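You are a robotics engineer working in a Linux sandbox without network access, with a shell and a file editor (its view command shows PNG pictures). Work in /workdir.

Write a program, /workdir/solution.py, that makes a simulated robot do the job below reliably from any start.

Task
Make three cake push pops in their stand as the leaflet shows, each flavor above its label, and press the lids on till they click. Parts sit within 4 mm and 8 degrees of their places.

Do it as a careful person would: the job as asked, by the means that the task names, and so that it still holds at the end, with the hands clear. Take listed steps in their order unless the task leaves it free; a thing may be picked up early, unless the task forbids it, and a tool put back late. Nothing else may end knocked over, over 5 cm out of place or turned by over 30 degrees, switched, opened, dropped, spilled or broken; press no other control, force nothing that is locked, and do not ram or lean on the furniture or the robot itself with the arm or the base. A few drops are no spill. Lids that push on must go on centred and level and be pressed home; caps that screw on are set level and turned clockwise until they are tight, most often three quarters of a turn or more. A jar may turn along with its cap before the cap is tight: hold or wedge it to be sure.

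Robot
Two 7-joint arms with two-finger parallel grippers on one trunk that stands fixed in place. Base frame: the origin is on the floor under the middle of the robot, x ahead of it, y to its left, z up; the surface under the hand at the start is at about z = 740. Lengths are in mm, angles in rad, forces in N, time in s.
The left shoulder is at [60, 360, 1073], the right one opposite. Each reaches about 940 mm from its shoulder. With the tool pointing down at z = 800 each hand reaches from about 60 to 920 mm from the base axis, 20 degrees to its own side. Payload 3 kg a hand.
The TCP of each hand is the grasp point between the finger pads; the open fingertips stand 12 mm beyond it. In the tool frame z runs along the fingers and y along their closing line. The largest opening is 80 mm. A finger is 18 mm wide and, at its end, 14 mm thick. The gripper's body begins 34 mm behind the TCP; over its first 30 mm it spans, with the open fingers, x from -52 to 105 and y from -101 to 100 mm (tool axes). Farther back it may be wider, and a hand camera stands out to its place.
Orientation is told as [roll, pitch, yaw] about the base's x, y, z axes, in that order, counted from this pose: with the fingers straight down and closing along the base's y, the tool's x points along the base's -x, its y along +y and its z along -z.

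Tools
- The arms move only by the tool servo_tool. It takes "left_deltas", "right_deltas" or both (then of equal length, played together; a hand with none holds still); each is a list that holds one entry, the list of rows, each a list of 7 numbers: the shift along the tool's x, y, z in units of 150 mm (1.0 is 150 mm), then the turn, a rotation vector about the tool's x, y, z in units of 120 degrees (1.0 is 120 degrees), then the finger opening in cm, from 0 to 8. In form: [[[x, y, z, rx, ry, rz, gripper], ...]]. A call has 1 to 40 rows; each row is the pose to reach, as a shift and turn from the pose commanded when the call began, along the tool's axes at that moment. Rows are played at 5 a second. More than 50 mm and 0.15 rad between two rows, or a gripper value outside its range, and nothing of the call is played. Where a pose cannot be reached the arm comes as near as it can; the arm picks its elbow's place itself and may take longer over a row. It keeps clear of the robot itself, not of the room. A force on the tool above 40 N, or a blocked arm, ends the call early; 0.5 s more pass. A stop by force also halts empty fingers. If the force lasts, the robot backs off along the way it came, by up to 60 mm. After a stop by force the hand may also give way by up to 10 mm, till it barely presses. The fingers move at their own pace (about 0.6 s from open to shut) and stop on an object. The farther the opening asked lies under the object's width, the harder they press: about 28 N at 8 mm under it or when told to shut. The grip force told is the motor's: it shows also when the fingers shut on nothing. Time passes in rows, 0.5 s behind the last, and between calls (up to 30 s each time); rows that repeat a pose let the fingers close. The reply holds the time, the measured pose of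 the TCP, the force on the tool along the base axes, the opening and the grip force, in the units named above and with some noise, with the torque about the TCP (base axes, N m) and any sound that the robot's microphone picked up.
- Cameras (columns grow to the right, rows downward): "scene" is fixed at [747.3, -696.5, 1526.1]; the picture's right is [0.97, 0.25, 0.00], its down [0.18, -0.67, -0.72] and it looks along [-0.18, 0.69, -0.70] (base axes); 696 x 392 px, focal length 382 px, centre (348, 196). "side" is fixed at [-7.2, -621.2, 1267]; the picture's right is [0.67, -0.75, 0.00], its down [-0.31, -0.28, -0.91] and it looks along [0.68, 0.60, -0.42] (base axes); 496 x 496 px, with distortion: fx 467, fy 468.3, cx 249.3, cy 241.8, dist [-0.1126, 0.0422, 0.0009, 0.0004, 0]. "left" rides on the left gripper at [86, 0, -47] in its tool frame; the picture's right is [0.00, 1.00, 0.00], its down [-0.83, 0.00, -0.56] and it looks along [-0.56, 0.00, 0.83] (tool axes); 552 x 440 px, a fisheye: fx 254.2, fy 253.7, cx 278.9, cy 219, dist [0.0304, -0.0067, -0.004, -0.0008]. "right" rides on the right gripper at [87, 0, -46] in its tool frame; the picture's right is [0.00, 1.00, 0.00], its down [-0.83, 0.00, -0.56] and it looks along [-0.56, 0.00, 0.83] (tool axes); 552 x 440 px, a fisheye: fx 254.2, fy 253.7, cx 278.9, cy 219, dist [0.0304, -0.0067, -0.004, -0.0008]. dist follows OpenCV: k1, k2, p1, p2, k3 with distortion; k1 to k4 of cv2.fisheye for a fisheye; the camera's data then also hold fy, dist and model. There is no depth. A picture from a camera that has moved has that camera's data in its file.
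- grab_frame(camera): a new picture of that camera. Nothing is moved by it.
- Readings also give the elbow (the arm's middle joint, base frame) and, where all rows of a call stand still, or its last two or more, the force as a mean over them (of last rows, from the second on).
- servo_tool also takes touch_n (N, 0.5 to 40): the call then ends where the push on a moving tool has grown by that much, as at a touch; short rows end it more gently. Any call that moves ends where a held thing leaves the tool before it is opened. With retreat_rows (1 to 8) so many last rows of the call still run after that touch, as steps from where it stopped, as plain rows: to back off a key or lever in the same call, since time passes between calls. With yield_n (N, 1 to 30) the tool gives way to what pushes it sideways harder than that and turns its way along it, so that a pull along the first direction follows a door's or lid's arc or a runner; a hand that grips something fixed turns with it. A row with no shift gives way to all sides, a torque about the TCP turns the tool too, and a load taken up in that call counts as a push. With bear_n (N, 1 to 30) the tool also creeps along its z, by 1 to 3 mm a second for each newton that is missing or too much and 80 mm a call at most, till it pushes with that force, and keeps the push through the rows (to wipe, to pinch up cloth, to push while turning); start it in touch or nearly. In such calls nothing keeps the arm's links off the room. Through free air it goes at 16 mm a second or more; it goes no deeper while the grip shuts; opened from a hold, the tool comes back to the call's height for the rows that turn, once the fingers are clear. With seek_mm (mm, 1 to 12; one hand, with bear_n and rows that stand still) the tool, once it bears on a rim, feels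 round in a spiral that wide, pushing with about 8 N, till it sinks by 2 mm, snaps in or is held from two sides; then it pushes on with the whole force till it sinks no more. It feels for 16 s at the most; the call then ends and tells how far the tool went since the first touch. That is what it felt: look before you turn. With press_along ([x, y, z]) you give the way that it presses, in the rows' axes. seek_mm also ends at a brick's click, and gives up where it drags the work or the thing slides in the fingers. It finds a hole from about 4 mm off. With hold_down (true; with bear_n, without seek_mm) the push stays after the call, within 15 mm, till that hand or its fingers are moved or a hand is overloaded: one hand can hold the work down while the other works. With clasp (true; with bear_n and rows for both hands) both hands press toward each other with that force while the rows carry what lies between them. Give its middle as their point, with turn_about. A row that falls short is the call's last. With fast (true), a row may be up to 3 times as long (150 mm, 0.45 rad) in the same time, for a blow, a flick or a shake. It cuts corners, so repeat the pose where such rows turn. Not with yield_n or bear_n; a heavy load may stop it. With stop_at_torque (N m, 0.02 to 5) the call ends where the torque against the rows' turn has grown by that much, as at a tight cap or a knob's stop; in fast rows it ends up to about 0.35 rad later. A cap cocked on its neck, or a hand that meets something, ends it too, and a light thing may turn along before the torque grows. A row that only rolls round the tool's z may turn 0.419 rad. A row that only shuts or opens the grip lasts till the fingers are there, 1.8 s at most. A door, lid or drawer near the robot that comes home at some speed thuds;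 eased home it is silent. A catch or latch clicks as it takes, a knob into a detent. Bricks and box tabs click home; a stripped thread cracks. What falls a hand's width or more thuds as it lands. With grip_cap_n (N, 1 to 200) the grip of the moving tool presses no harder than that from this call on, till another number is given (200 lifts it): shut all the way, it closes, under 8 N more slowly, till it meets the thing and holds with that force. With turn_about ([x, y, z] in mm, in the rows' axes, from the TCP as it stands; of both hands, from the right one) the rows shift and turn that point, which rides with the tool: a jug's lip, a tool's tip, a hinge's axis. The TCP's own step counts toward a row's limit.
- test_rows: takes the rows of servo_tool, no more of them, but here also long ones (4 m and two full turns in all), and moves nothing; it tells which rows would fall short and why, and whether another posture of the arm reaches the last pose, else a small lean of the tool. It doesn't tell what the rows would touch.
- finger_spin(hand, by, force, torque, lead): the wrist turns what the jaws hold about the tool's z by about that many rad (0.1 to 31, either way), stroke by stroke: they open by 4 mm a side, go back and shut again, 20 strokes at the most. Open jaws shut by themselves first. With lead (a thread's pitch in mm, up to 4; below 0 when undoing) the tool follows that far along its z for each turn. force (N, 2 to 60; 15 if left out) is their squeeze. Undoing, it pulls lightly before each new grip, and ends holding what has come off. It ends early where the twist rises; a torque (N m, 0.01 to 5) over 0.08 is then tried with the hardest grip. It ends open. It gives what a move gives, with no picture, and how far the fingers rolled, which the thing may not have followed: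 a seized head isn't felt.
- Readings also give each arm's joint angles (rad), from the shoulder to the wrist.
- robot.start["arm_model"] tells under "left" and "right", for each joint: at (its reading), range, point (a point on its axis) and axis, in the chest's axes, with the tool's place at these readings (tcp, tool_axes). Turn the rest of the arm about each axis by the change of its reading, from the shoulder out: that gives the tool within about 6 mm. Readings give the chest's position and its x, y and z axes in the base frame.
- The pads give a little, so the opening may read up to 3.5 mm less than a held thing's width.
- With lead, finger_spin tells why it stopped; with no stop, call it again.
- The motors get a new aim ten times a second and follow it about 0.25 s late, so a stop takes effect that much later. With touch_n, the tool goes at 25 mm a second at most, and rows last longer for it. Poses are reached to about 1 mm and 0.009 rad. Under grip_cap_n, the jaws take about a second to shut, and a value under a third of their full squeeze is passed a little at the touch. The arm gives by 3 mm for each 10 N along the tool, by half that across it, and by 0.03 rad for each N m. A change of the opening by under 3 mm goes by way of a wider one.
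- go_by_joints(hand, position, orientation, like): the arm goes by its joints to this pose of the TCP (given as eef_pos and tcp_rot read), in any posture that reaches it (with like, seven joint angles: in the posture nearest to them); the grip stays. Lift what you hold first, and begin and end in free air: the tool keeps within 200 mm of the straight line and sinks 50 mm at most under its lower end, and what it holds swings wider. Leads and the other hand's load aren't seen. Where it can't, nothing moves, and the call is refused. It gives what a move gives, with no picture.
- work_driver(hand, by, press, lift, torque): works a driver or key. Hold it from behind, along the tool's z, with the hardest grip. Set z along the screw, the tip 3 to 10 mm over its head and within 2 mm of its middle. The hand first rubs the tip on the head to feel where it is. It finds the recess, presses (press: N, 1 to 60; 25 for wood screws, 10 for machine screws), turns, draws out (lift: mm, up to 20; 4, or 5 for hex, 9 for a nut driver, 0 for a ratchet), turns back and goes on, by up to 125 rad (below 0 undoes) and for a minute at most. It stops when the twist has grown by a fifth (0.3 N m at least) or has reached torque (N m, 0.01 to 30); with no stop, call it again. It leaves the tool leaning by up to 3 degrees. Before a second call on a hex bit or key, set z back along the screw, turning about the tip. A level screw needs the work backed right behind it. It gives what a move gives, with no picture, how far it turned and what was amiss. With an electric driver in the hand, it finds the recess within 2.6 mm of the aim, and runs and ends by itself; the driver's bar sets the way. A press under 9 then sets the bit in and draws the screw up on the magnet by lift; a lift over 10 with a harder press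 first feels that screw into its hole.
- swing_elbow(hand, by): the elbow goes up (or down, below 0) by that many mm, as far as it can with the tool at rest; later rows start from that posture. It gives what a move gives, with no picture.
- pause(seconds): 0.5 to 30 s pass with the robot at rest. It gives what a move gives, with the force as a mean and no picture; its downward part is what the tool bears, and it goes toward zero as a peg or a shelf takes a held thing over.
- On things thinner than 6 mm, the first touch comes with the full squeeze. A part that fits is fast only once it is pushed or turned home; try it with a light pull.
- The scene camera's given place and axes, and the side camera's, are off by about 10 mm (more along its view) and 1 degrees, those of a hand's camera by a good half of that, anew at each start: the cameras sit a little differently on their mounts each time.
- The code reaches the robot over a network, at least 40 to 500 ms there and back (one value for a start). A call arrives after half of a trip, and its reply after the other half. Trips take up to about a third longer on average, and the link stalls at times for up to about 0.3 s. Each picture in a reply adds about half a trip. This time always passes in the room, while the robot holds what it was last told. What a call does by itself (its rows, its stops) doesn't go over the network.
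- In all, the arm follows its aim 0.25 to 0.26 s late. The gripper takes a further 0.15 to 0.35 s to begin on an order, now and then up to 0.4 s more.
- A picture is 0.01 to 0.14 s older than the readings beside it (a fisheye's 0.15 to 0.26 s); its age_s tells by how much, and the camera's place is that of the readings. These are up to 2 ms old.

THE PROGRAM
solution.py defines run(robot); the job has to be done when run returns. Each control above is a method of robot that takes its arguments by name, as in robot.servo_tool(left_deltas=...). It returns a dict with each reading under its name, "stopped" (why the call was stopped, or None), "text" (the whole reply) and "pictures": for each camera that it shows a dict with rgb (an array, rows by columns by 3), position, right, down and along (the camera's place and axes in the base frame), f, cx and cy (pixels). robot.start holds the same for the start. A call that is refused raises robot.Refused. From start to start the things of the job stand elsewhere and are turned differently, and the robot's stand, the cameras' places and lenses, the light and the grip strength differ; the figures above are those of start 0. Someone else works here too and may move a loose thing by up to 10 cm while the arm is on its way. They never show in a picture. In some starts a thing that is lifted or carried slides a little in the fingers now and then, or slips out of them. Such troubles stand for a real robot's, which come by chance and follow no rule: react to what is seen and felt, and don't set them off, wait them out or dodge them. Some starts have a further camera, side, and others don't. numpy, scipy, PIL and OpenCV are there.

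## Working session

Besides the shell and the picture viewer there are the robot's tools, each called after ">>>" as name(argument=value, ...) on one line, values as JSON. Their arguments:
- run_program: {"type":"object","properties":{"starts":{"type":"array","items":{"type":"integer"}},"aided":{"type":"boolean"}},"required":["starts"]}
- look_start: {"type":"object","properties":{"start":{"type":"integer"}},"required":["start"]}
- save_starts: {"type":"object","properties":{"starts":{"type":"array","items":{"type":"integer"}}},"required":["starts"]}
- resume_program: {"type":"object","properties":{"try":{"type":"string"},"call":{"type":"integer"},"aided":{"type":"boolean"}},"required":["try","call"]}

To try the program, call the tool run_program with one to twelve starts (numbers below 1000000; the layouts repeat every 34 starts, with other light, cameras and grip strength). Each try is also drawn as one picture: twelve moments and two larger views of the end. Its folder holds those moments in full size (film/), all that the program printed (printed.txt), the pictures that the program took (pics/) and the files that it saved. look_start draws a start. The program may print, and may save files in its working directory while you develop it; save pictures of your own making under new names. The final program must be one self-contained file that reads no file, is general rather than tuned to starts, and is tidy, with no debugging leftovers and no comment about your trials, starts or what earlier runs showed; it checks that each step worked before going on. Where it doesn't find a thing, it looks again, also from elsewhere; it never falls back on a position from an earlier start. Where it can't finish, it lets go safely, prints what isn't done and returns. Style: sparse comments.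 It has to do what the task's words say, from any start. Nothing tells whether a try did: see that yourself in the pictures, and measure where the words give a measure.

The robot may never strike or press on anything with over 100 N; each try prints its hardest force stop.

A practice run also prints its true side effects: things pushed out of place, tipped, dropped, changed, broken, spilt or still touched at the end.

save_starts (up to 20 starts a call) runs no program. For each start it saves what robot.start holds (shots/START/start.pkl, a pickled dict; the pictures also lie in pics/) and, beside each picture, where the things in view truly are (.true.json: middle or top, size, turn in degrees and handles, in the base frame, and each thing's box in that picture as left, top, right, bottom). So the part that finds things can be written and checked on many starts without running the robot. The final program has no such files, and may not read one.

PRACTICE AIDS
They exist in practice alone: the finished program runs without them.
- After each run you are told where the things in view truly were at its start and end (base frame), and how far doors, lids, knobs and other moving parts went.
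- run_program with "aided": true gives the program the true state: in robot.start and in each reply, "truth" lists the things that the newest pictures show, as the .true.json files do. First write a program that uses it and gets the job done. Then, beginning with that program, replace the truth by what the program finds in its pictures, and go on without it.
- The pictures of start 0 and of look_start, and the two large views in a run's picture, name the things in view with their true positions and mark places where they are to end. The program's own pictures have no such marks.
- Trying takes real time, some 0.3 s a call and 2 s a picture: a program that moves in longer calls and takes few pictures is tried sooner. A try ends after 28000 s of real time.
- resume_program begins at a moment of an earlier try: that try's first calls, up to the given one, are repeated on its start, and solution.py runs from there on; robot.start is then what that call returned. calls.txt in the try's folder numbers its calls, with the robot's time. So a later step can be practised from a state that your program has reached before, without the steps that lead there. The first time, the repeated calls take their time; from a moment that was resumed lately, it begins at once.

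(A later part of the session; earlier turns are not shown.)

```bash
cd /workdir && sed -n 760,1180p final.py
```

```text
    def circle(radius, height, keep, away, cue):
        add((part.at(height) + radius * radial)[keep], np.cross(a, radial)[keep] * radius * AROUND[1], away[keep], cue)

    for profile, cues in BODIES.get(part.kind, ()):
        profile = np.array(profile, float)
        normals = unit(np.diff(profile, axis=0)[:, ::-1] * [1, -1])
        faces = [n[0] * radial + n[1] * a for n in normals]
        for i, (radius, height) in enumerate(profile[1:-1]):
            sight = eye - part.at(height) - radius * radial
            rim = (faces[i] * sight).sum(1) * (faces[i + 1] * sight).sum(1) < 0
            for cue in cues:
                circle(radius, height, rim, faces[i] + faces[i + 1], cue)
        for p, q, n in zip(profile, profile[1:], normals):
            cos = (n @ p - n[1] * (toward @ a)) / (n[0] * (toward @ u) + 1e-9)
            if abs(cos) < 1:
                count = int(np.linalg.norm(q - p) / 4) + 1
                radius, height = (p + np.outer((np.arange(count) + .5) / count, q - p)).T
                for side in (cos * u + np.sqrt(1 - cos ** 2) * w, cos * u - np.sqrt(1 - cos ** 2) * w):
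                    for cue in cues:
                        add(part.centre + np.outer(height, a) + np.outer(radius, side),
                            ((q - p)[0] * side + (q - p)[1] * a) / count, n[0] * side + n[1] * a, cue)
    for radius, height, outward, cue, near in CIRCLES.get(part.kind, ()):
        keep = radial @ toward > (radius if near else -np.inf)
        circle(radius, height, keep, 0 * radial + outward * a if outward else radial, cue)
    for radius, height, cue in INSIDE.get(part.kind, ()) if toward @ a < -25 else ():
        share = (-12 - height) / (toward @ a - height)
        circle(radius, height, np.linalg.norm((1 - share) * radius * radial + share * (toward @ u) * u, axis=1) < 25, radial, cue)
    return [np.vstack(v) for v in zip(*out)]


SAMPLE_STEP = .7


def evidence(view, points, stretch, away, cues, pivot, reach):
    """For each edge point: how well an edge fits at offsets across it, how it moves with a twist, its weight."""
    pixels = view.project(points)
    slope = np.stack([view.project(points + .1 * d) - pixels for d in np.eye(3)], -1) * 10
    along = np.einsum('nij,nj->ni', slope, stretch)
    normal = unit(along)[:, ::-1] * [1, -1]
    pull = np.einsum('ni,nij->nj', normal, slope)
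    flip = np.where((pull * away).sum(1) < 0, -1, 1)[:, None]
    normal, pull = normal * flip, pull * flip
    line = pixels[:, None] + np.arange(-reach, reach + 1)[:, None] * SAMPLE_STEP * normal[:, None]
    profile = sum(remap(view.image, line + .3 * k * along[:, None]) for k in (-1, 0, 1)) / 3
    drop = ndimage.gaussian_filter1d(profile, 1.3, 1, order=1) * -4.5
    curve = ndimage.gaussian_filter1d(profile, 1.5, 1, order=2) * 9
    strength = np.maximum(np.einsum('nkc,nc->nk', drop, cues[:, :3]), 0) \
        + cues[:, 3:4] * np.linalg.norm(drop * [16, 22, 22], axis=-1) + cues[:, 4:] * np.linalg.norm(curve * [20, 20, 20], axis=-1)
    shown = remap(view.clear, line) > .99
    fitness = strength * shown / (1.5 + ndimage.maximum_filter1d(strength, 13, 1))
    weight = np.sqrt(np.linalg.norm(along, axis=1)) * shown[:, reach - 3:reach + 4].all(1)
    return fitness, np.hstack([pull, np.cross(points - pivot, pull)]) / SAMPLE_STEP, weight


def fit(views, edges, moved, thing, freedom, rounds=3, trust=.004):
    """Moves a thing until its edges lie best on those in the views; returns it and a quality from 0 to 1.

    Each row of freedom is a shift and a turn about the thing's centre, as large as may be expected.
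    """
    rng = np.random.default_rng(0)
    freedom = np.array(freedom, float)
    total, quality = np.zeros(len(freedom)), 0.
    for narrowing in (1, .4, .15, .1)[:rounds]:
        near = min(np.linalg.norm(v.position - thing.centre) for v in views)
        size = np.sqrt((freedom[:, :3] ** 2).sum() + 900 * (freedom[:, 3:] ** 2).sum())
        reach = int(np.clip(narrowing * size * 900 / near, 10, 70))
        found = [evidence(v, *edges(thing, v.position), thing.centre, reach) for v in views]
        fitness, pull, weight = (np.concatenate(v) for v in zip(*found))
        if np.count_nonzero(weight) < 8:
            return thing, 0.
        fitness, pull, weight = fitness[weight > 0], pull[weight > 0] @ freedom.T, weight[weight > 0] / weight.sum()
        rows = np.arange(len(weight)) * fitness.shape[1]
        best, spread = np.zeros(len(freedom)), np.eye(len(freedom)) * narrowing ** 2
        for _ in range(7):
            tries = np.vstack([best, rng.multivariate_normal(best, spread, 30 + 50 * len(freedom))])
            offsets = tries @ pull.T
            blur = .22 * np.sqrt(offsets.var(0).mean())
            soft = ndimage.gaussian_filter1d(fitness, blur + .1, 1).ravel()
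            at = np.clip(offsets + reach, 0, 2 * reach - 1e-3)
            low = at.astype(int)
            match = (soft[rows + low] * (1 - at + low) + soft[rows + low + 1] * (at - low)) @ weight
            order = np.argsort(trust * ((tries + total) ** 2).sum(1) - match)[:max(10, len(tries) // 10)]
            best, quality = tries[order[0]], match[order[0]]
            spread = .8 * np.atleast_2d(np.cov(tries[order].T)) + .08 * spread
        total += best
        thing = moved(thing, best @ freedom)
    return thing, quality


def moved_part(part, twist):
    return Part(part.kind, part.centre + twist[:3], Rotation.from_rotvec(twist[3:]).apply(part.axis))


def freedoms(*spreads):
    return np.diag(spreads)[np.array(spreads) > 0]


def fit_part(views, part, freedom, **options):
    return fit(views, contours, moved_part, part, freedom, **options)


def fit_resting(views, part, spread, **options):
    """Fits a part that stays at its height and lean."""
    return fit_part(views, part, freedoms(spread, spread, 0, 0, 0, spread * .035 * (abs(part.axis[2]) < .9)), **options)


def fit_freely(views, part, spread, lean, **options):
    u = unit(np.cross(part.axis, [.03, 1, .02]))
    turns = np.hstack([np.zeros((2, 3)), lean * np.array([u, np.cross(part.axis, u)])])
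    return fit_part(views, part, np.vstack([freedoms(spread, spread, spread, 0, 0, 0), turns]), **options)


def moved_fixture(fixture, twist):
    return Fixture(*(fixture.centre + twist[:3])[:2], fixture.angle + twist[5])


def hole_edges(stand, eye):
    holes = [contours(Part('hole', stand.point(u, 0, DECK)), eye) for u in (-HOLE_PITCH, 0, HOLE_PITCH)]
    return [np.vstack(v) for v in zip(*holes)]


def straight_edges(lines):
    """Edges from lines, each given by its ends, a direction out of the thing and a cue."""
    out = []
    for a, b, away, cue in lines:
        count = int(np.linalg.norm(b - a) / 10)
        out.append([np.linspace(a, b, count + 2)[1:-1], *(np.tile(v, (count, 1)) for v in ((b - a) / count, away, cue))])
    return [np.vstack(v) for v in zip(*out)]


def deck_edges(stand):
    corners = stand.point(*(np.array([(1, 1), (1, -1), (-1, -1), (-1, 1)]) * STAND_HALF).T, DECK)
    return straight_edges([(a, b, a + b - 2 * corners.mean(0), EDGE) for a, b in zip(corners, np.roll(corners, 1, 0))])


def leaflet_edges(leaflet, eye):
    """The foot and the two sides of the leaflet's face."""
    rise = 250 * (UP * np.cos(LEAFLET_LEAN) - leaflet.front * np.sin(LEAFLET_LEAN))
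    a, b = leaflet.point(np.array([-LEAFLET_HALF, LEAFLET_HALF]), 0, TABLE + 1)
    return straight_edges([(a, b, -rise, step([0, -12, 20])), (a, a + rise, a - b, step([5, -12, 20])),
                           (b, b + rise, b - a, step([5, -12, 20]))])


# ---------------------------------------------------------------- finding things

CELL = 2.
MAP_X, MAP_Y = np.arange(280, 1000, CELL), np.arange(-700, 760, CELL)
PALE = np.array([0, -.5, .85])
CLEAR_TINT = {'tube': (.033, .02), 'lid': (.078, .03)}
CUP_TEMPLATE = [(-30, 30, -20, 20, 1), (-30, 30, 30, 38, -.3), (-30, 30, -38, -30, -.3),
                (-90, -48, 10, 25, -.2), (-90, -48, -25, -10, -.2)]
STICK_TEMPLATE = [(-90, -45, -3, 3, 3), (-90, -45, 7, 12, -1.5), (-90, -45, -12, -7, -1.5)]
FOOT_TEMPLATE = [(-205, 205, 2, 10, -1), (-205, 205, -10, -2, 1), (-250, -215, -10, -2, -.25), (215, 250, -10, -2, -.25)]
# Fits better than LIKELY show that a part is there, those better than SURE that it rests in the usual way.
LIKELY = {'tube': .34, 'lid': .34, 'moss': .41, **dict.fromkeys(FLAVORS, .36)}
SURE = {'tube': .4, 'lid': .43, **dict.fromkeys(FLAVORS + ('moss',), .52)}
HELD = {'tube': .36, 'lid': .45, **dict.fromkeys(FLAVORS + ('moss',), .45)}
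# Tilt in degrees on the edge of a board.
LEAN = {'lid': 13, **dict.fromkeys(FLAVORS + ('moss',), 20)}


def blur(image, sigma):
    return cv2.GaussianBlur(image.astype(np.float32), (0, 0), sigma)


def likeness(kind):
    """A measure from 0 to 1 of how much each pixel looks like this kind of thing."""
    def measure(image):
        image = blur(image, 2 if kind == 'tube' else 1)
        if kind in CLEAR_TINT:
            middle, spread = CLEAR_TINT[kind]
            return np.exp(-((image @ TINT - middle) / spread) ** 2) * (image[..., 2] > -.03)
        color = np.array(COLOR[kind])
        return np.exp(-((image[..., 1:] - color) ** 2).sum(-1) / (.04 + .2 * np.linalg.norm(color)) ** 2)
    return measure


def sweep(layers, angles):
    """Turns templates over their maps; gives the best response at each cell and its angle.

    A layer is a map and a list of rectangles: from, to, least and most distance to the side, weight.
    """
    best, turn = -np.inf, 0
    for angle in angles:
        response = 0
        for image, boxes in layers:
            size = np.abs(np.array(boxes)[:, :4]).max() // CELL + 8
            u, v, _ = Fixture(0, 0, angle).local(plane(*[CELL * np.arange(-size, size + 1)] * 2, 0))
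            masks = [(np.clip(.5 - corner(a - u, u - b, c - v, v - d) / CELL, 0, 1), w) for a, b, c, d, w in boxes]
            response = response + cv2.filter2D(image, -1, sum(m * w / m.sum() for m, w in masks), borderType=cv2.BORDER_REPLICATE)
        best, turn = np.maximum(best, response), np.where(response > best, angle, turn)
    return best, turn


def peaks(response, least, apart):
    """Cells of the local maxima, the highest first."""
    top = (response == ndimage.maximum_filter(response, int(2 * apart / CELL) + 1)) & (response > least)
    return sorted(zip(*np.nonzero(top)), key=lambda cell: -response[cell])


def nearest_views(views, point, count):
    seeing = [view for view in views if view.sample(point[None])[1][0]]
    return sorted(seeing, key=lambda view: np.linalg.norm(view.position - point))[:count]


def find_stand(views):
    """The stand, by its three dark holes."""
    deck = plane(MAP_X, MAP_Y, DECK)
    bright = mosaic(views, deck)[0][..., 0]
    dark = blur(bright, 4) - blur(bright, 1.2)
    spots = np.array([deck[cell] for cell in peaks(dark, .03, 8)[:80]]).reshape(-1, 3)
    rows = [(remap(dark, (np.linspace(a, b, 3) - deck[0, 0])[:, 1::-1] / CELL).min(), a, b)
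            for i, a in enumerate(spots) for b in spots[:i] if abs(np.linalg.norm(b - a) - 2 * HOLE_PITCH) < 6]
    depth, a, b = max(rows, key=lambda row: row[0], default=(0, 0, 0))
    if depth < .08:
        return None
    a, b = sorted((a, b), key=lambda end: -end[1])
    stand = Fixture(*(a + b)[:2] / 2, np.arctan2(*(b - a)[1::-1]))
    return fit(nearest_views(views, (a + b) / 2, 6), hole_edges, moved_fixture, stand, freedoms(2, 2, 0, 0, 0, .02))[0]


def read_labels(views, stand):
    """The flavors that the colored bands of the labels show, on whichever face they are; None if unclear."""
    readings = []
    u, z = grid(np.linspace(-26, 26, 14), LABEL + np.linspace(-3.5, 3.5, 4)).T
    for side in (1, -1):
        facing = [v for v in views if side * stand.local(v.position)[1] > .45 * (v.position[2] - DECK) + STAND_HALF[1]]
        if not facing:
            continue
        colors, weights = mosaic(facing, stand.point(np.add.outer([-HOLE_PITCH, 0, HOLE_PITCH], u), side * STAND_HALF[1], z))
        if (weights > 0).mean(1).min() > .4:
            bands = np.array([np.median(band[seen > 0], 0)[1:] for band, seen in zip(colors, weights)])
            readings += [(np.linalg.norm(bands - [COLOR[kind] for kind in order]), order)
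                         for order in itertools.permutations(FLAVORS)]
    (mismatch, labels), (runner_up, _) = sorted(readings + [(1, ())] * 2)[:2]
    return labels if mismatch < min(.45, .7 * runner_up) else None


def find_leaflet(views):
    """The leaflet, by the pale edge of its foot."""
    floor = plane(MAP_X, MAP_Y, TABLE + 1)
    pale = mosaic(views, floor, lambda image: np.clip(image @ PALE, 0, .25))[0]
    response, turn = sweep([(pale, FOOT_TEMPLATE)], np.arange(-130, -49, 2) * DEG)
    fits = [fit(nearest_views(views, floor[cell], 6), leaflet_edges, moved_fixture, Fixture(*floor[cell][:2], turn[cell]),
                freedoms(4, 10, 0, 0, 0, .02)) for cell in peaks(response, .03, 40)[:8]]
    leaflet, quality = max(fits, key=lambda found: found[1], default=(None, 0))
    return leaflet if quality > .3 else None


def open_floor(world, points):
    return np.minimum(world.stand_distance(points), world.leaflet_distance(points)) > 0


def find_boards(views, world):
    """The marble boards as fixtures with their half sizes, and points well inside the table's edge."""
    floor = plane(MAP_X, MAP_Y, BOARD - 2)
    colors, weights = mosaic(views, floor)
    seen = (weights > .05) & open_floor(world, floor)
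    patches = ndimage.label(ndimage.binary_opening((np.linalg.norm(colors[..., 1:], axis=-1) < .09) & seen, iterations=5))[0]
    wood = patches == np.bincount(patches[patches > 0]).argmax()
    table = cv2.fillConvexPoly(np.zeros(wood.shape, np.uint8), cv2.convexHull(cv2.findNonZero(wood.astype(np.uint8))), 1)
    marble = (np.linalg.norm(colors[..., 1:] - COLOR['marble'], axis=-1) < .1) & (colors @ TINT < .04) & seen & (table > 0)
    marble = ndimage.binary_opening(ndimage.binary_fill_holes(ndimage.binary_closing(marble, iterations=3)), np.ones((9, 9)))
    patches, count = ndimage.label(marble)
    boards = []
    for points in (floor[patches == n + 1] for n in range(count)):
        if len(points) * CELL ** 2 > 9000:
            centre, size, angle = cv2.minAreaRect(points[:, :2].astype(np.float32))
            boards.append((Fixture(*centre, angle * DEG), np.array(size) / 2))
    inner = ndimage.distance_transform_edt(np.pad(table, 1))[1:-1, 1:-1] * CELL > 105
    return boards, floor[::7, ::7][inner[::7, ::7]] * [1, 1, 0] + UP * TABLE


def resting(kind, spot, axis, floor):
    part = Part(kind, spot, axis)
    part.centre[2] += floor - bottom(part)
    return part


def tilted(tilts, turns):
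    return [np.cos(tilt * DEG) * UP + np.sin(tilt * DEG) * heading(turn * DEG) for tilt, turn in grid(tilts, turns)]


def examine(views, guess, floors=(TABLE, BOARD)):
    """The pose near the guess that fits the views best, and how well."""
    kind, views = guess.kind, nearest_views(views, guess.centre, 4)
    if not views:
        return guess, 0

    def best(axes, floors, **options):
        return max((fit_resting(views, resting(kind, guess.centre, axis, floor), 7, **options)
                    for axis in axes for floor in floors), key=lambda found: found[1])

    part, quality = best([unit(guess.axis * [1, 1, 0]) if kind == 'tube' else UP], floors)
    start = part if kind == 'tube' else best(tilted([LEAN[kind]], range(0, 360, 45)), [min(floors)], rounds=2)[0]
    free, score = fit_freely(views, start, 3, .15)
    if score > quality + (.03 if free.axis @ part.axis < np.cos(7 * DEG) else .12):
        part, quality = free, score
    if quality < SURE[kind] and kind != 'tube':
        axes = tilted(sorted({45, 90, ON_SIDE[kind]}), range(0, 180 if kind in FLAVORS else 360, 30))
        fallen, score = fit_freely(views, best(axes + [guess.axis, -UP], [np.mean(floors)], rounds=2)[0], 4, .1)
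        if score > quality + .08:
            part, quality = fallen, score
    if kind == 'lid' and not part.lying:
        # An overturned lid has the outline of a leaning one; only its inside gives it away.
        flat, score = best([-UP], floors)
        free, freer = fit_freely(views, flat, 3, .15)
        overturned, score = (free, freer) if freer > score + .05 else (flat, score)
        if score > .4 and fit_resting(views, Part('inside', overturned.centre, overturned.axis), .4, rounds=1)[1] > .34:
            part, quality = overturned, score
    return part, quality


def detect(views, world, kind, count, near=None, known=()):
    """Up to count parts of a kind, anywhere or near a point, other than the known ones."""
    x, y = (MAP_X, MAP_Y) if near is None else (c + np.arange(-190, 191, CELL) for c in near[:2])
    floor = plane(x, y, 769 if kind == 'tube' else 758)
    like = mosaic(views, floor, likeness(kind))[0] * open_floor(world, floor)
    if kind == 'tube':
        pale = mosaic(views, floor, lambda image: np.clip(
            (blur(image, 1) - blur(image, 6)) @ (PALE + .75 * BRIGHT + 2 * TINT), -.1, .1))[0]
        response, turn = sweep([(like, CUP_TEMPLATE), (pale, STICK_TEMPLATE)], np.arange(0, 360, 6) * DEG)
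    else:
        response = blur(like, 11 / CELL)
    found = []
    for cell in peaks(response, .2, 22)[:count + len(known) + 3]:
        guess = Part(kind, floor[cell])
        if kind == 'tube':
            guess = Part(kind, floor[cell] - 30 * heading(turn[cell]), heading(turn[cell]))
        if any(part.distance(floor[cell][None])[0] < 0 for part in [*known, *found]):
            continue
        part, quality = examine(views, guess)
        if quality > LIKELY[kind] and all(np.linalg.norm(part.centre - other.centre) > 25 for other in [*known, *found]):
            part.views = nearest_views(views, part.centre, 3)
            found.append(part)
        if len(found) == count:
            break
    return found


def screens(world):
    """Clouds of points on the fixtures, and on what stands in the stand."""
    bodies = [world.stand.point(*grid([u, u + 50], [-42, 0, 42], [TABLE + 3, DECK]).T) for u in range(-125, 125, 50)]
    for u, z in grid(np.arange(-210, 210, 60), np.arange(TABLE, LEAFLET_TOP, 53)):
        along, height = grid([u - 3, u + 63], [z, z + 55]).T
        bodies.append(world.leaflet.point(along, 2 - (height - TABLE) * np.tan(LEAFLET_LEAN), height))
    return bodies + [outline(part) for part in world.seated() if part.kind in ('tube', 'lid')]


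def before(view, bodies, point, margin=0):
    """The view without those of the bodies that stand nearer to the camera than the point."""
    reach = np.linalg.norm((point - view.position)[:2]) - margin
    return view.without([body for body in bodies if np.linalg.norm((body.mean(0) - view.position)[:2]) < reach])


def fit_held(view, load, spread=3.5, lean=.16):
    """A held part, in the tool's axes, as the view shows it, and how well it fits."""
    x, y, z = np.eye(3)
    sideways = .6 * lean if load.kind == 'lid' else .02
    freedom = [(spread * x, 0 * x), (spread * z, 0 * x), (.8 * y, 0 * x), (0 * x, (lean + .001) * y),
               (0 * x, (sideways + .001) * np.cross(y, load.axis))]
    freedom = (np.array(freedom) @ view.frame[1].T).reshape(-1, 6)
    part, quality = fit_part([view], load.placed(*view.frame), freedom, rounds=4)
    return part.held(*view.frame), quality


class Eyes:
    """Takes pictures with the hand cameras and keeps the world up to date."""

    def __init__(self, arms, world):
        self.arms, self.world = arms, world
        self.mounts = self.wood = None

    def look(self, hand):
        picture = self.arms.call('grab_frame', camera=hand)['pictures'][hand]
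        view = View(picture, hand, self.arms.frame(hand), self.arms.width(hand))
        if self.wood:
            view.remount(self.mounts[hand])
            view.image -= self.wood[hand]
        return view

    def of_table(self, views):
        bodies = screens(self.world)
        return [view.without(bodies) for view in views]

    def survey(self, views):
        """Calibrates the cameras and finds everything; False if the stand or the leaflet isn't found."""
        world = self.world
        if not self.wood:
            self.mounts = calibrate(views)
            for view in views:
                view.remount(self.mounts[view.hand])
            self.wood = wood_colors(views)
            for view in views:
                view.image -= self.wood[view.hand]
        world.stand, world.leaflet = find_stand(views), find_leaflet(views)
        if not (world.stand and world.leaflet):
            return False
        views = self.of_table(views)
        world.boards, spots = find_boards(views, world)
        world.bare = spots[world.board_distance(spots) > 42]
        for kind in GRASP:
            world.loose += detect(views, world, kind, COUNT[kind])
        return True

    def add(self, views, kind, near):
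        """Looks for one more part of the kind near a point: on the table, then on the tubes."""
        world = self.world
        found = detect(self.of_table(views), world, kind, 1, near, world.of_kind(kind))
        for slot, filled in enumerate(world.filled):
            if not found and filled and kind not in filled and np.linalg.norm((world.hole(slot) - near)[:2]) < 130:
                found = [part for part in [self.perched(views, slot, kind)] if part]
        world.loose += found
        return bool(found)

    def find_again(self, part, view):
        """Updates a loose part from a closer view; False if it is no longer there."""
        on_tube = part.centre[2] > DECK + 30
        view = view if on_tube else before(view, screens(self.world), part.centre, -15)
        here, quality = fit_resting([view], part, 7)
```

```bash
cd /workdir && sed -n 1180,1520p final.py
```

```text
        here, quality = fit_resting([view], part, 7)
        unmoved = quality > LIKELY[part.kind] and np.linalg.norm(here.centre - part.centre) < 5
        part.views = (part.views[-5:] if unmoved else []) + [view]
        found, quality = examine(part.views, part, [bottom(part)] if on_tube else (TABLE, BOARD))
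        found = fit_resting(nearest_views(part.views, found.centre, 2) or [view], found, 1.5)[0]
        latest = fit_resting([view], found, 1, rounds=1)[1]
        if min(quality, latest) > LIKELY[part.kind]:
            part.centre, part.axis = found.centre, found.axis
            return True
        self.world.loose.remove(part)
        self.add([view], part.kind, part.centre)
        return False

    def in_hand(self, view, load):
        """The held part as it now sits in the fingers; None where it can't be made out."""
        def refit(fits, turns, shifts, *spreads):
            guesses = [Part(load.kind, load.centre + [shift, 0, sink], Rotation.from_rotvec([0, turn, 0]).apply(load.axis))
                       for turn, shift, sink in grid(turns, *shifts)]
            return max(fits + [fit_held(view, guess, *spreads) for guess in guesses], key=lambda f: f[1])

        found, quality = fit_held(view, load)
        if load.kind == 'tube':
            # The cup's bottom and the plunger on it are easily mistaken for one another.
            found, quality = refit([(found, quality)], [0], ([-2.5, 0, 2.5], [-2, 2]), 2, .03)
        if quality < HELD[load.kind]:
            found, quality = refit([(found, quality)], [-.6, -.3, 0, .3, .6], ([-5, 0, 5], [0, 6]))
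        if load.kind != 'tube' and found.axis @ load.axis > np.cos(5 * DEG):
            found = fit_held(view, Part(load.kind, found.centre, load.axis), 1.5, 0)[0]
        return found if quality > .27 else None

    def of_slot(self, view, slot):
        """The view without what stands in the other holes, as far as that is nearer than this one."""
        bodies = [outline(Part('cup' if part.kind == 'tube' else 'lid', part.centre))
                  for part in self.world.seated() if part.kind in ('tube', 'lid')]
        return before(view, bodies, self.world.hole(slot), 20)

    def target(self, view, slot, load):
        """The middle of the hole, or of the tube, under the held part; None if it isn't there."""
        guess = Part('hole', self.world.hole(slot)) if load.kind == 'tube' else Part('cup', self.world.hole(slot, SEAT['tube']))
        held = load.placed(*view.frame)
        cover = [outline(Part('cup', held.centre, held.axis)), outline(held)[24:]] if load.kind == 'tube' else [outline(held)]
        view = self.of_slot(view, slot).without(cover)
        found, quality = fit_resting([view], guess, 2.2)
        if quality < .4:
            other, score = max((fit_resting([view], moved_part(guess, np.r_[shift, 0, 0, 0, 0]), 2.5)
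                                for shift in grid([-6, 0, 6], [-6, 0, 6])), key=lambda f: f[1])
            if score > max(quality + .08, .4):
                found, quality = other, score
        if quality > .4 and np.linalg.norm(found.centre - guess.centre) > 2.5:
            self.world.stand = moved_fixture(self.world.stand, np.r_[found.centre - guess.centre, 0, 0, 0])
        return found.centre if quality > .3 else None

    def find_stand_again(self, views):
        world = self.world

        def edges(stand, eye):
            parts = [Part('cup', stand.point(u, 0, SEAT['tube'])) if filled else Part('hole', stand.point(u, 0, DECK))
                     for u, filled in zip((-HOLE_PITCH, 0, HOLE_PITCH), world.filled)]
            return [np.vstack(v) for v in zip(deck_edges(stand), *(contours(part, eye) for part in parts))]

        guesses = [moved_fixture(world.stand, np.r_[shift, 0, 0, 0, 0]) for shift in grid(*[np.arange(-100, 101, 20)] * 2)]
        rough = [fit(views, edges, moved_fixture, guess, freedoms(8, 8, 0, 0, 0, .06), rounds=1) for guess in guesses]
        stand, quality = max((fit(views, edges, moved_fixture, guess, freedoms(8, 8, 0, 0, 0, .06))
                              for guess, _ in sorted(rough, key=lambda f: -f[1])[:8]), key=lambda f: f[1])
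        if quality > LIKELY['tube']:
            world.stand = stand
        return world.stand is stand

    def seated(self, view, slot, kind):
        """Whether the view shows a part of this kind upright in its place."""
        guess = Part('cup' if kind == 'tube' else kind, self.world.hole(slot, SEAT[kind]))
        part, quality = fit_part([self.of_slot(view, slot)], guess, freedoms(2, 2, 3, .07, .07, 0))
        off = part.centre - guess.centre
        return quality > LIKELY[kind] and np.linalg.norm(off) < (4 if kind == 'lid' else 6) \
            and part.axis[2] > np.cos((7 if kind in ('tube', 'lid') else 18) * DEG)

    def perched(self, views, slot, kind):
        """A part of this kind that sits on the tube's mouth, or None."""
        views = [self.of_slot(view, slot) for view in nearest_views(views, self.world.hole(slot, MOUTH), 2)]
        if kind == 'tube' or not views:
            return None
        mouth = self.world.hole(slot, MOUTH)
        guesses = [Part(kind, mouth + UP * rise, axis) for rise in (2, 13)
                   for axis in [UP, *tilted([15] if kind == 'lid' else [26, 55, 90, 130], range(0, 360, 45))]]
        guesses += [Part(kind, mouth + UP * 12 + 14 * heading(turn)) for turn in YAWS[::6]]
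        rough = [fit_freely(views, guess, 6, .15, rounds=1) for guess in guesses]
        part, quality = max((fit_freely(views, guess, 3, .1) for guess, _ in sorted(rough, key=lambda f: -f[1])[:6]),
                            key=lambda f: f[1])
        return part if quality > .44 else None


# ---------------------------------------------------------------- moving

OUT_OF_REACH = 'out of reach'


class Trouble(Exception):
    """A step didn't work."""


class Blocked(Trouble):
    """A hand couldn't get to where it was to go."""


class Slipped(Trouble):
    """The held part has left the fingers."""


class Arms:
    def __init__(self, robot):
        self.robot, self.read = robot, dict(robot.start)
        self.opening = dict.fromkeys(HANDS, 80.)
        self.aim, self.goal, self.clicks = {}, {}, 0
        for hand in HANDS:
            self.sync(hand)

    def frame(self, hand):
        """Measured position and axes of the tool."""
        turn = Rotation.from_euler('xyz', self.read[hand + '_tcp_rot']).as_matrix()
        return np.array(self.read[hand + '_eef_pos'], float), turn * [-1, 1, -1]

    def width(self, hand):
        return self.read[hand + '_gripper_width']

    def sync(self, hand):
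        position, axes = self.aim[hand] = self.frame(hand)
        yaw = np.arctan2(-axes[0, 1], axes[1, 1])
        pose = np.r_[position, np.arctan2(axes[2, 0], -axes[2, 2]), yaw]
        if hand in self.goal:
            pose[4] = self.goal[hand][4] + wrap(yaw - self.goal[hand][4])
        self.goal[hand] = pose

    def miss(self, hand):
        """How far the tool is from where it was sent."""
        return self.aim[hand][0] - self.frame(hand)[0]

    def call(self, tool, **arguments):
        reply = getattr(self.robot, tool)(**arguments)
        self.clicks += bool(re.search('heard:.*(snap|click)', reply['text']))
        self.read.update({key: value for key, value in reply.items() if key.startswith(HANDS)})
        return reply

    def off_posture(self, hand):
        """How far each joint is from the elbow-up posture."""
        return abs(self.read[hand + '_joint angles'] - posture(hand, self.goal[hand][None])[0][0])

    def twisted(self, hand):
        return (self.off_posture(hand)[4:] > [1, .5, .5]).any()

    def raise_elbow(self, hand):
        with contextlib.suppress(self.robot.Refused):
            self.call('swing_elbow', hand=hand, by=300)
        self.sync(hand)

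    def play(self, hand, poses, **options):
        position, axes = self.aim[hand]
        turns = Rotation.from_matrix(axes.T @ tool_axes(poses)).as_rotvec()
        rows = np.column_stack([(poses[:, :3] - position) @ axes / 150, turns / (120 * DEG),
                                np.full(len(poses), self.opening[hand] / 10)])
        reply = self.call('servo_tool', **{hand + '_deltas': [rows.tolist()]}, **options)
        self.goal[hand], self.aim[hand] = poses[-1], (poses[-1, :3], tool_axes(poses[-1]))
        stopped = reply['stopped'] or ('out of reach' in reply['text'] and OUT_OF_REACH)
        if stopped:
            self.sync(hand)
        return stopped

    def go(self, hand, *way, opening=None, step=40, rest=2, **options):
        """Straight, eased moves through the waypoints; returns why it was stopped, if it was."""
        if opening is not None:
            self.opening[hand] = opening
        start, calls = self.goal[hand], [[]]
        for end in way:
            size = max(np.linalg.norm((end - start)[:3]) / step, np.linalg.norm((end - start)[3:]) / .125)
            pieces = int(np.ceil(size / 30 - 1e-6))
            for a, b in zip(*(np.linspace(start, end, pieces + 1)[s] for s in (slice(-1), slice(1, None)))):
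                count = int(np.ceil(size / pieces)) + (2 if size > .4 else 0)
                speed = np.minimum(np.minimum(np.arange(count), np.arange(count)[::-1]) + 1, 3) ** .7
                speed = np.r_[speed[:count // 2], speed.max(), speed[count // 2:]] if count > 2 else speed
                if len(calls[-1]) + len(speed) + rest > 40:
                    calls.append([])
                calls[-1] += list(a + np.outer(np.cumsum(speed) / speed.sum(), b - a))
            start = end
        calls[-1] += [start] * rest
        for poses in calls:
            stopped = self.play(hand, np.array(poses), **options)
            if stopped:
                return stopped
        return False

    def by_joints(self, hand, pose):
        """Brings the arm to the pose in its elbow-up posture."""
        try:
            self.call('go_by_joints', hand=hand, position=pose[:3].tolist(), like=posture(hand, pose[None])[0][0].tolist(),
                      orientation=[0., float(pose[3]), float(wrap(pose[4]))])
        except self.robot.Refused:
            return
        self.goal[hand] = pose
        self.sync(hand)


# ---------------------------------------------------------------- the job

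SURVEY = ((600, 450, 1020, 15, 0), (640, 230, 1040, 0, 50), (700, 150, 1000, 15, -20),
          (560, 250, 980, -10, -80), (620, -30, 1040, 10, -40), (480, 100, 1000, 15, 20))
LAYERS = ('tube', 'flavor round', 'moss round', 'lid')
HOVER = {'tube': 884, 'lid': 906, **dict.fromkeys(FLAVORS + ('moss',), 912)}


def mirrored(hand, pose):
    return np.array(pose) * [1, SIDE[hand], 1, DEG, SIDE[hand] * DEG]


class Job:
    def __init__(self, robot):
        self.arms, self.world = Arms(robot), World()
        self.eyes = Eyes(self.arms, self.world)
        self.active = None
        self.load = self.taken_from = None
        self.last_seen = {}
        self.stand_in_doubt = False

    # Getting about

    def move(self, hand, *way, **options):
        """A move that may end early, as at a touch; tells why if it did."""
        stopped = self.arms.go(hand, *way, **options)
        if self.load and not self.gripping(hand, self.load.kind):
            kind, self.load = self.load.kind, None
            self.last_seen[kind] = self.arms.frame(hand)[0]
            raise Slipped('a %s slipped out of the fingers' % kind)
        return stopped

    def gripping(self, hand, kind):
        return -9 < self.arms.width(hand) - 2 * SHAPE[kind][0][0] < 4

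    def cross(self, hand, goal, opening=None):
        """Takes the hand over whatever is in the way, to above the goal."""
        width = self.arms.width(hand) if self.load else max(self.arms.width(hand), opening or 0)
        return self.move(hand, *way_over(self.world, hand, self.arms.goal[hand], goal, width, self.load), opening=opening)

    def travel(self, hand, goal, opening=None):
        if self.active not in (None, hand):
            self.park(self.active)
        self.active = hand
        goal = unwound(hand, goal)
        for attempt in range(3):
            stopped = self.cross(hand, goal, opening)
            if not stopped and self.arms.twisted(hand):
                self.arms.raise_elbow(hand)
            if not stopped and (attempt or not self.arms.twisted(hand)):
                stopped = self.move(hand, goal, rest=3)
                if not stopped:
                    return
            if stopped and stopped != OUT_OF_REACH:
                self.move(hand, shifted(self.arms.goal[hand], UP * 40))
            self.park(hand)
            self.active = hand
        raise Blocked('the way was blocked')

    def park(self, hand):
        """Takes the arm aside, where it also has room to go back to its usual posture."""
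        arms, parked = self.arms, unwound(hand, mirrored(hand, PARKED))
        if self.cross(hand, parked) or self.move(hand, parked):
            pose = arms.goal[hand]
            reach = (pose[:3] - SHOULDER[hand]) * [1, 1, 0]
            drawn = shifted(pose, unit(reach) * 480 - reach + UP * (parked[2] - pose[2]))
            self.move(hand, np.r_[pose[:2], max(pose[2], 945), pose[3:]], drawn)
        if arms.goal[hand][2] > LEAFLET_TOP + 50 and (arms.off_posture(hand).max() > .3
                                                      or np.linalg.norm(arms.goal[hand] - parked) > 10):
            arms.by_joints(hand, parked)
        if np.linalg.norm((arms.goal[hand] - parked)[:3]) > 100:
            raise Trouble('an arm is stuck')
        self.active = None

    def views_from(self, hand, pose):
        """The view from this pose in a list, which is empty where no hand gets there."""
        if hand:
            with contextlib.suppress(Blocked):
                self.travel(hand, pose, 80)
                return [self.eyes.look(hand)]
        return []

    def survey(self):
        arms, views = self.arms, []
        for shift in ((0, 0, 0), (-50, 30, 30)):
            arms.go('left', mirrored('left', PARKED))
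            for hand in ('right', 'left'):
                for pose in SURVEY:
                    arms.go(hand, shifted(mirrored(hand, pose), shift), rest=3)
                    views.append(self.eyes.look(hand))
                if hand == 'right':
                    arms.go(hand, mirrored(hand, PARKED))
            if self.eyes.survey(views):
                self.active = 'left'
                return views
        raise Trouble('the stand or the leaflet was not found')

    def read_labels(self, views):
        """Reads the labels, and where the views don't show them goes to look at both faces of the stand."""
        looks = [(side, along) for along in (0, -60, 60) for side in (-1, 1)]
        while True:
            labels = read_labels(views, self.world.stand)
            if labels:
                return labels
            if not looks:
                raise Trouble('the labels could not be read')
            views += self.views_from(*facing_pose(self.world, *looks.pop(0)))

    def check_stand(self):
        views = []
        for spot in self.world.stand.point(np.array([-110, 0, 110]), np.array([30, 90, 30]), TABLE):
            views += self.views_from(*overlook(self.world, spot, 1015))
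        if not (views and self.eyes.find_stand_again(views)):
            raise Trouble('the stand is not to be seen')
        self.stand_in_doubt = False

    def search(self, kind):
        """Looks for a missing part: where it was last seen, round the stand, then all over the table."""
        world = self.world
        start = np.r_[self.last_seen.get(kind, world.hole(1))[:2], TABLE]
        around = world.stand.point(*np.array([(-70, 100), (70, 100), (-70, -100), (70, -100), (-190, 0), (190, 0)]).T, TABLE)
        spots = np.vstack([around, grid([400, 600, 800], np.arange(-440, 700, 220), [TABLE])])
        views = []
        for spot in [start, *sorted(spots, key=lambda p: np.linalg.norm((p - start)[:2]))]:
            fresh = self.views_from(*overlook(world, spot))
            views += fresh
            if fresh and self.eyes.add(views[-3:], kind, spot):
                return
        raise Trouble('a %s is nowhere to be seen' % kind)

    def find_missing(self, kind):
        while len(self.world.of_kind(kind)) + sum(kind in filled for filled in self.world.filled) < COUNT[kind]:
            self.search(kind)

    # Taking up and laying down

    def approach(self, hand, part, pose, opening, leeway):
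        """Brings the open fingers round the part, after two closer looks; False if that has to be planned anew."""
        arms, world = self.arms, self.world
        self.last_seen[part.kind] = part.centre
        self.travel(hand, shifted(unwound(hand, pose), UP * 105), opening)
```

```bash
cd /workdir && sed -n 1520,1815p final.py
```

```text
        self.travel(hand, shifted(unwound(hand, pose), UP * 105), opening)
        pose = shifted(arms.goal[hand], -UP * 105)
        for closer in (False, True):
            if closer and self.move(hand, shifted(pose, UP * 46), step=25, rest=3):
                return False
            was = Part(part.kind, part.centre, part.axis)
            if not self.eyes.find_again(part, self.eyes.look(hand)):
                return False
            turned = abs(part.axis @ was.axis) if part.kind in FLAVORS else part.axis @ was.axis
            if np.linalg.norm(part.centre - was.centre) > 15 or turned < np.cos(leeway):
                return False
            along = (pose[:3] - was.centre) @ was.axis
            pose = shifted(pose, part.at(along * np.sign(part.axis @ was.axis)) - was.at(along))
            if part.lying:
                pose[4] += wrap(2 * (part.azimuth - was.azimuth)) / 2
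            pose[2] += min(rise_needed(world, pose[None], opening)[0], 3)
            if strain(world, hand, pose[None], opening, part, least=1)[0] > 3 * BLOCKED:
                return False
        part.views = []
        aim = shifted(pose, np.clip(arms.miss(hand), -3, 3))
        self.move(hand, shifted(aim, UP * 40), aim, step=12, touch_n=4)
        if arms.frame(hand)[0][2] > pose[2] + 5:
            self.move(hand, shifted(arms.goal[hand], UP * 60))
            return False
        return True

    def take(self, hand, part, pose, leeway):
        """Grasps and lifts the part; False if that has to be planned anew."""
        arms, world = self.arms, self.world
        _, opening, squeeze = GRASP[part.kind]
        if not self.approach(hand, part, pose, opening, leeway):
            return False
        self.move(hand, opening=0, rest=11, grip_cap_n=squeeze)
        if not self.gripping(hand, part.kind):
            self.let_go(hand, opening)
            return False
        world.loose.remove(part)
        if part.centre[2] < DECK:
            self.taken_from = part.centre, arms.goal[hand][4]
        load = part.held(*arms.frame(hand))
        facing = -1 if part.kind in FLAVORS and load.axis[2] > 0 else 1
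        self.load = Part(part.kind, load.centre * [1, 0, 1], load.axis * [facing, 0, facing])
        self.move(hand, shifted(arms.goal[hand], UP * 60), step=20)
        return True

    def pull_out(self, part):
        """Tries to take a part that lies shut in into the open, just as it lies; False if no grasp reaches it."""
        arms, world = self.arms, self.world
        hand, pose = pulling_grasp(world, part)
        if not (hand and self.approach(hand, part, pose, 80, 12 * DEG)):
            return bool(hand)
        self.move(hand, opening=0, rest=14, grip_cap_n=GRASP[part.kind][2])
        if arms.width(hand) > 15:
            world.loose.remove(part)
            pose = shifted(arms.goal[hand], UP * (TABLE - bottom(part)))
            goal = open_pose(world, hand, pose)
            goal[2] += rise_needed(world, goal[None], 80)[0]
            part.centre = part.centre + goal[:3] - arms.goal[hand][:3]
            self.move(hand, shifted(arms.goal[hand], UP * 60), step=15)
            self.travel(hand, shifted(goal, UP * 50))
            self.move(hand, np.r_[goal[:3], arms.goal[hand][3:]], step=5, touch_n=2)
            world.loose.append(part)
        self.let_go(hand, 80)
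        return True

    def let_go(self, hand, opening, back=0):
        self.load = None
        self.move(hand, opening=opening, rest=6)
        pose = self.arms.goal[hand]
        pose = shifted(pose, -back * tool_axes(pose)[:, 2])
        self.move(hand, pose, shifted(pose, UP * 65), step=20, rest=3)

    def lay_down(self, hand, slot):
        world = self.world
        spot, yaw = resting_place(world, hand, self.load, slot)
        if spot is None:
            spot, yaw = self.taken_from
        self.travel(hand, shifted(laying_pose(world, self.load, spot, yaw)[1], UP * 50))
        self.load = self.eyes.in_hand(self.eyes.look(hand), self.load) or self.load
        part, pose = laying_pose(world, self.load, spot, self.arms.goal[hand][4])
        self.move(hand, shifted(pose, UP * 20), rest=0)
        self.move(hand, shifted(pose, -UP * 1.5), step=5, touch_n=2)
        way = rolling_way(self.load, self.arms.goal[hand])
        if way:
            self.move(hand, rest=3, grip_cap_n=3)
            self.move(hand, *(shifted(p, UP * rise_needed(world, p[None], 60)[0]) for p in way), step=2)
            part.centre[:2] = way[-1][:2]
        world.loose.append(part)
        self.let_go(hand, GRASP[part.kind][1])

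    # Seating

    def line_up(self, hand, slot, offset):
        """Brings the held part upright over its place; False if it sits too badly in the fingers."""
        arms, kind, target = self.arms, self.load.kind, None
        low = SHAPE[kind][-1 if kind == 'tube' else 0][1]
        for attempt in range(7):
            view = self.eyes.look(hand)
            load = self.eyes.in_hand(view, self.load)
            if not load:
                return False
            self.load = load
            if abs(held_slant(load)) > RELEASE[kind][1] + 7 * DEG or abs(load.axis[1]) > .11:
                return False
            part, pose = load.placed(*arms.frame(hand)), arms.goal[hand].copy()
            seen = self.eyes.target(view, slot, load)
            target = target if seen is None else seen
            if target is None and attempt:
                self.stand_in_doubt = True
                return False
            if target is None:
                self.move(hand, shifted(pose, 10 * UP - 30 * heading(pose[4])), step=15, rest=3)
                continue
            error = target + offset + UP * (HOVER[kind] + low - target[2]) - part.at(low)
            lean = np.arcsin(part.axis @ heading(pose[4]))
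            if np.linalg.norm(error[:2]) < .6 and abs(error[2]) < 3 and abs(lean) < 1.5 * DEG:
                break
            pose[:3] += error + tool_axes(pose) @ load.at(low)
            pose[3] -= lean if abs(lean) > DEG else 0
            pose[:3] -= tool_axes(pose) @ load.at(low)
            if self.move(hand, pose, step=10, rest=3, touch_n=6) not in (False, OUT_OF_REACH):
                self.move(hand, shifted(arms.goal[hand], UP * 25))
                return False
            if np.linalg.norm(error[:2]) < 1.3 and abs(error[2]) < 4 and abs(lean) < 3 * DEG:
                break
        return True

    def lower(self, hand, slot):
        """Takes the held part down into its place; False if it doesn't go."""
        arms, world, kind = self.arms, self.world, self.load.kind
        steepest = RELEASE[kind][1]
        poses, cost = seat_poses(world, hand, kind, slot, np.clip(held_slant(self.load), -steepest, steepest))
        yaw = poses[np.argmin(cost + .15 * abs(unwound(hand, poses)[:, 4] - arms.goal[hand][4])), 4]
        self.travel(hand, pose_for(self.load, world.hole(slot, HOVER[kind] + 4), 0, yaw))
        for ahead, aside in ((0, 0), (0, 0), (1.5, 0), (-1.5, 0), (0, 1.5), (0, -1.5)):
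            if not self.line_up(hand, slot, ahead * heading(yaw) + aside * heading(yaw + np.pi / 2)):
                return False
            hover = arms.goal[hand]
            drop = self.load.placed(*arms.frame(hand)).centre[2] - RELEASE[kind][0]
            if kind not in ('tube', 'lid'):
                drop = min(drop, hand_points(hover[None], 40)[0, :2 * len(FINGER), 2].min() - MOUTH - 2)
            clicks = arms.clicks
            self.move(hand, shifted(hover, -UP * drop), step=5, touch_n=5 if kind == 'lid' else 3)
            short = arms.frame(hand)[0][2] - (hover[2] - drop)
            if short < {'tube': 25, 'lid': 7}.get(kind, 5) or (kind == 'lid' and arms.clicks > clicks):
                return True
            self.move(hand, hover, step=15)
            if kind != 'tube' and short > 20:
                break
        return False

    def push(self, slot, depth, force):
        """Pushes down on the middle of the tube with shut fingers; gives the height that their tips reached."""
        arms = self.arms
        hand, pose = pushing_pose(self.world, slot, depth, self.active, arms.goal[self.active][4])
        if not hand:
            raise Trouble('a tube is out of reach from above')
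        self.travel(hand, shifted(pose, UP * (MOUTH + 52 - depth)), 0)
        above = arms.goal[hand]
        self.move(hand, np.r_[pose[:3], above[3:]], step=5, touch_n=force)
        tips = depth + arms.frame(hand)[0][2] - pose[2]
        self.move(hand, shifted(above, UP * 10), rest=3)
        self.move(hand, opening=70, rest=5)
        return tips

    def inspect(self, slot, kind):
        """Whether the part is in its place, and if not the part as it sits on the tube's mouth; looks twice."""
        views = [self.eyes.look(self.active)]
        if self.eyes.seated(views[0], slot, kind):
            return True, None
        yaw = self.arms.goal[self.active][4]
        views += self.views_from(*overlook(self.world, self.world.hole(slot, MOUTH), avoid=yaw))
        if self.eyes.seated(views[-1], slot, kind):
            return True, None
        return False, self.eyes.perched(views, slot, kind)

    def settle(self, slot, kind):
        """Sees to it that a tube or a round that was let go is home; False if it has to be taken again."""
        for attempt in range(3):
            seated, part = self.inspect(slot, kind)
            if seated:
                return True
            if not part or part.axis[2] < .7 or attempt == 2:
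                break
            self.push(slot, MOUTH - 10 + 12 * (kind == 'moss'), 4)
        self.world.loose += [part] if part else []
        return False

    def press(self, slot, clicks):
        """Presses a lid home; False if it has to be taken again. One that has clicked stays on."""
        for attempt in range(3):
            if self.arms.clicks == clicks:
                seated, part = self.inspect(slot, 'lid')
                if not seated:
                    self.world.loose += [part] if part else []
                    return False
            tips = self.push(slot, MOUTH + 3, 10 + 8 * attempt)
            if self.arms.clicks > clicks or (attempt == 2 and abs(tips - SEAT['lid'] - 11) < 1.6):
                return True
        raise Trouble('a lid does not click')

    def seat(self, hand, slot):
        kind, clicks = self.load.kind, self.arms.clicks
        try:
            if not self.lower(hand, slot):
                self.lay_down(hand, slot)
                return False
            self.let_go(hand, 2 * SHAPE[kind][0][0] + 11, 25 if kind == 'tube' else 0)
            self.last_seen[kind] = self.world.hole(slot)
        except Slipped:
            if np.linalg.norm((self.arms.goal[hand][:3] - self.world.hole(slot))[:2]) > 120:
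                raise
            self.let_go(hand, 70)
        return self.press(slot, clicks) if kind == 'lid' else self.settle(slot, kind)

    def fill(self, slot, kind):
        """Seats a part of this kind, laying it down first where it can't be grasped as it has to be held."""
        world, relays = self.world, 0
        for attempt in range(16):
            if self.stand_in_doubt:
                self.check_stand()
            self.find_missing(kind)
            parts = [part for part in world.of_kind(kind) if part.centre[2] > DECK] or world.of_kind(kind)
            (cost, hand, pose), part = min(((direct_grasp(world, p, slot), p) for p in parts), key=lambda o: o[0][0])
            direct = cost < (BLOCKED if relays else 10)
            if not direct:
                (cost, hand, pose), part = min(((relay_grasp(world, p), p) for p in parts), key=lambda o: o[0][0])
            if not direct and cost > BLOCKED / 2 and part.lying and self.pull_out(part):
                continue
            if cost > 3 * BLOCKED:
                raise Trouble('a %s is out of reach' % kind)
            try:
                if not self.take(hand, part, pose, (7 if attempt < 3 else 16) * DEG):
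                    continue
                if not direct:
                    self.lay_down(hand, slot)
                    relays += 1
                elif self.seat(hand, slot):
                    world.filled[slot].append(kind)
                    return
            except Slipped:
                self.let_go(hand, 80)
        raise Trouble('no %s could be seated' % kind)

    def clear_the_way(self):
        """Moves the parts that the standing tubes would shut in."""
        world = self.world
        for part in sorted(world.loose, key=lambda p: world.stand_distance(p.centre[None])[0]):
            if world.stand_distance(part.centre[None])[0] > 130:
                break
            for _ in range(3):
                now, hand, pose = relay_grasp(world, part)
                world.filled = [['tube'] for _ in range(3)]
                later = relay_grasp(world, part)[0]
                world.filled = [[], [], []]
                if later < max(8, now + 3) or now > 3 * BLOCKED or part not in world.loose:
                    break
                try:
                    if self.take(hand, part, pose, 10 * DEG):
                        self.lay_down(hand, 1)
                        break
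                except Slipped:
                    self.let_go(hand, 80)
                self.find_missing(part.kind)

    def make(self):
        world = self.world
        labels = self.read_labels(self.survey())
        for kind in GRASP:
            self.find_missing(kind)
        self.clear_the_way()
        order = sorted(range(3), key=lambda slot: -np.linalg.norm(world.hole(slot) - SHOULDER['left']))
        for kinds in (['tube'] * 3, labels, ['moss'] * 3, ['lid'] * 3):
            for slot in order:
                self.fill(slot, kinds[slot])

    def put_down(self):
        if self.load:
            self.lay_down(self.active, 1)

    def withdraw(self):
        if self.active:
            self.park(self.active)


def run(robot):
    job = Job(robot)
    for stage in (job.make, job.put_down, job.withdraw):
        try:
            stage()
        except Exception as trouble:
            print('Stopped:', trouble)
    for number, filled in enumerate(job.world.filled, 1):
        if len(filled) < len(LAYERS):
            print('Not done: push pop %d lacks its %s' % (number, ', '.join(LAYERS[len(filled):])))
```

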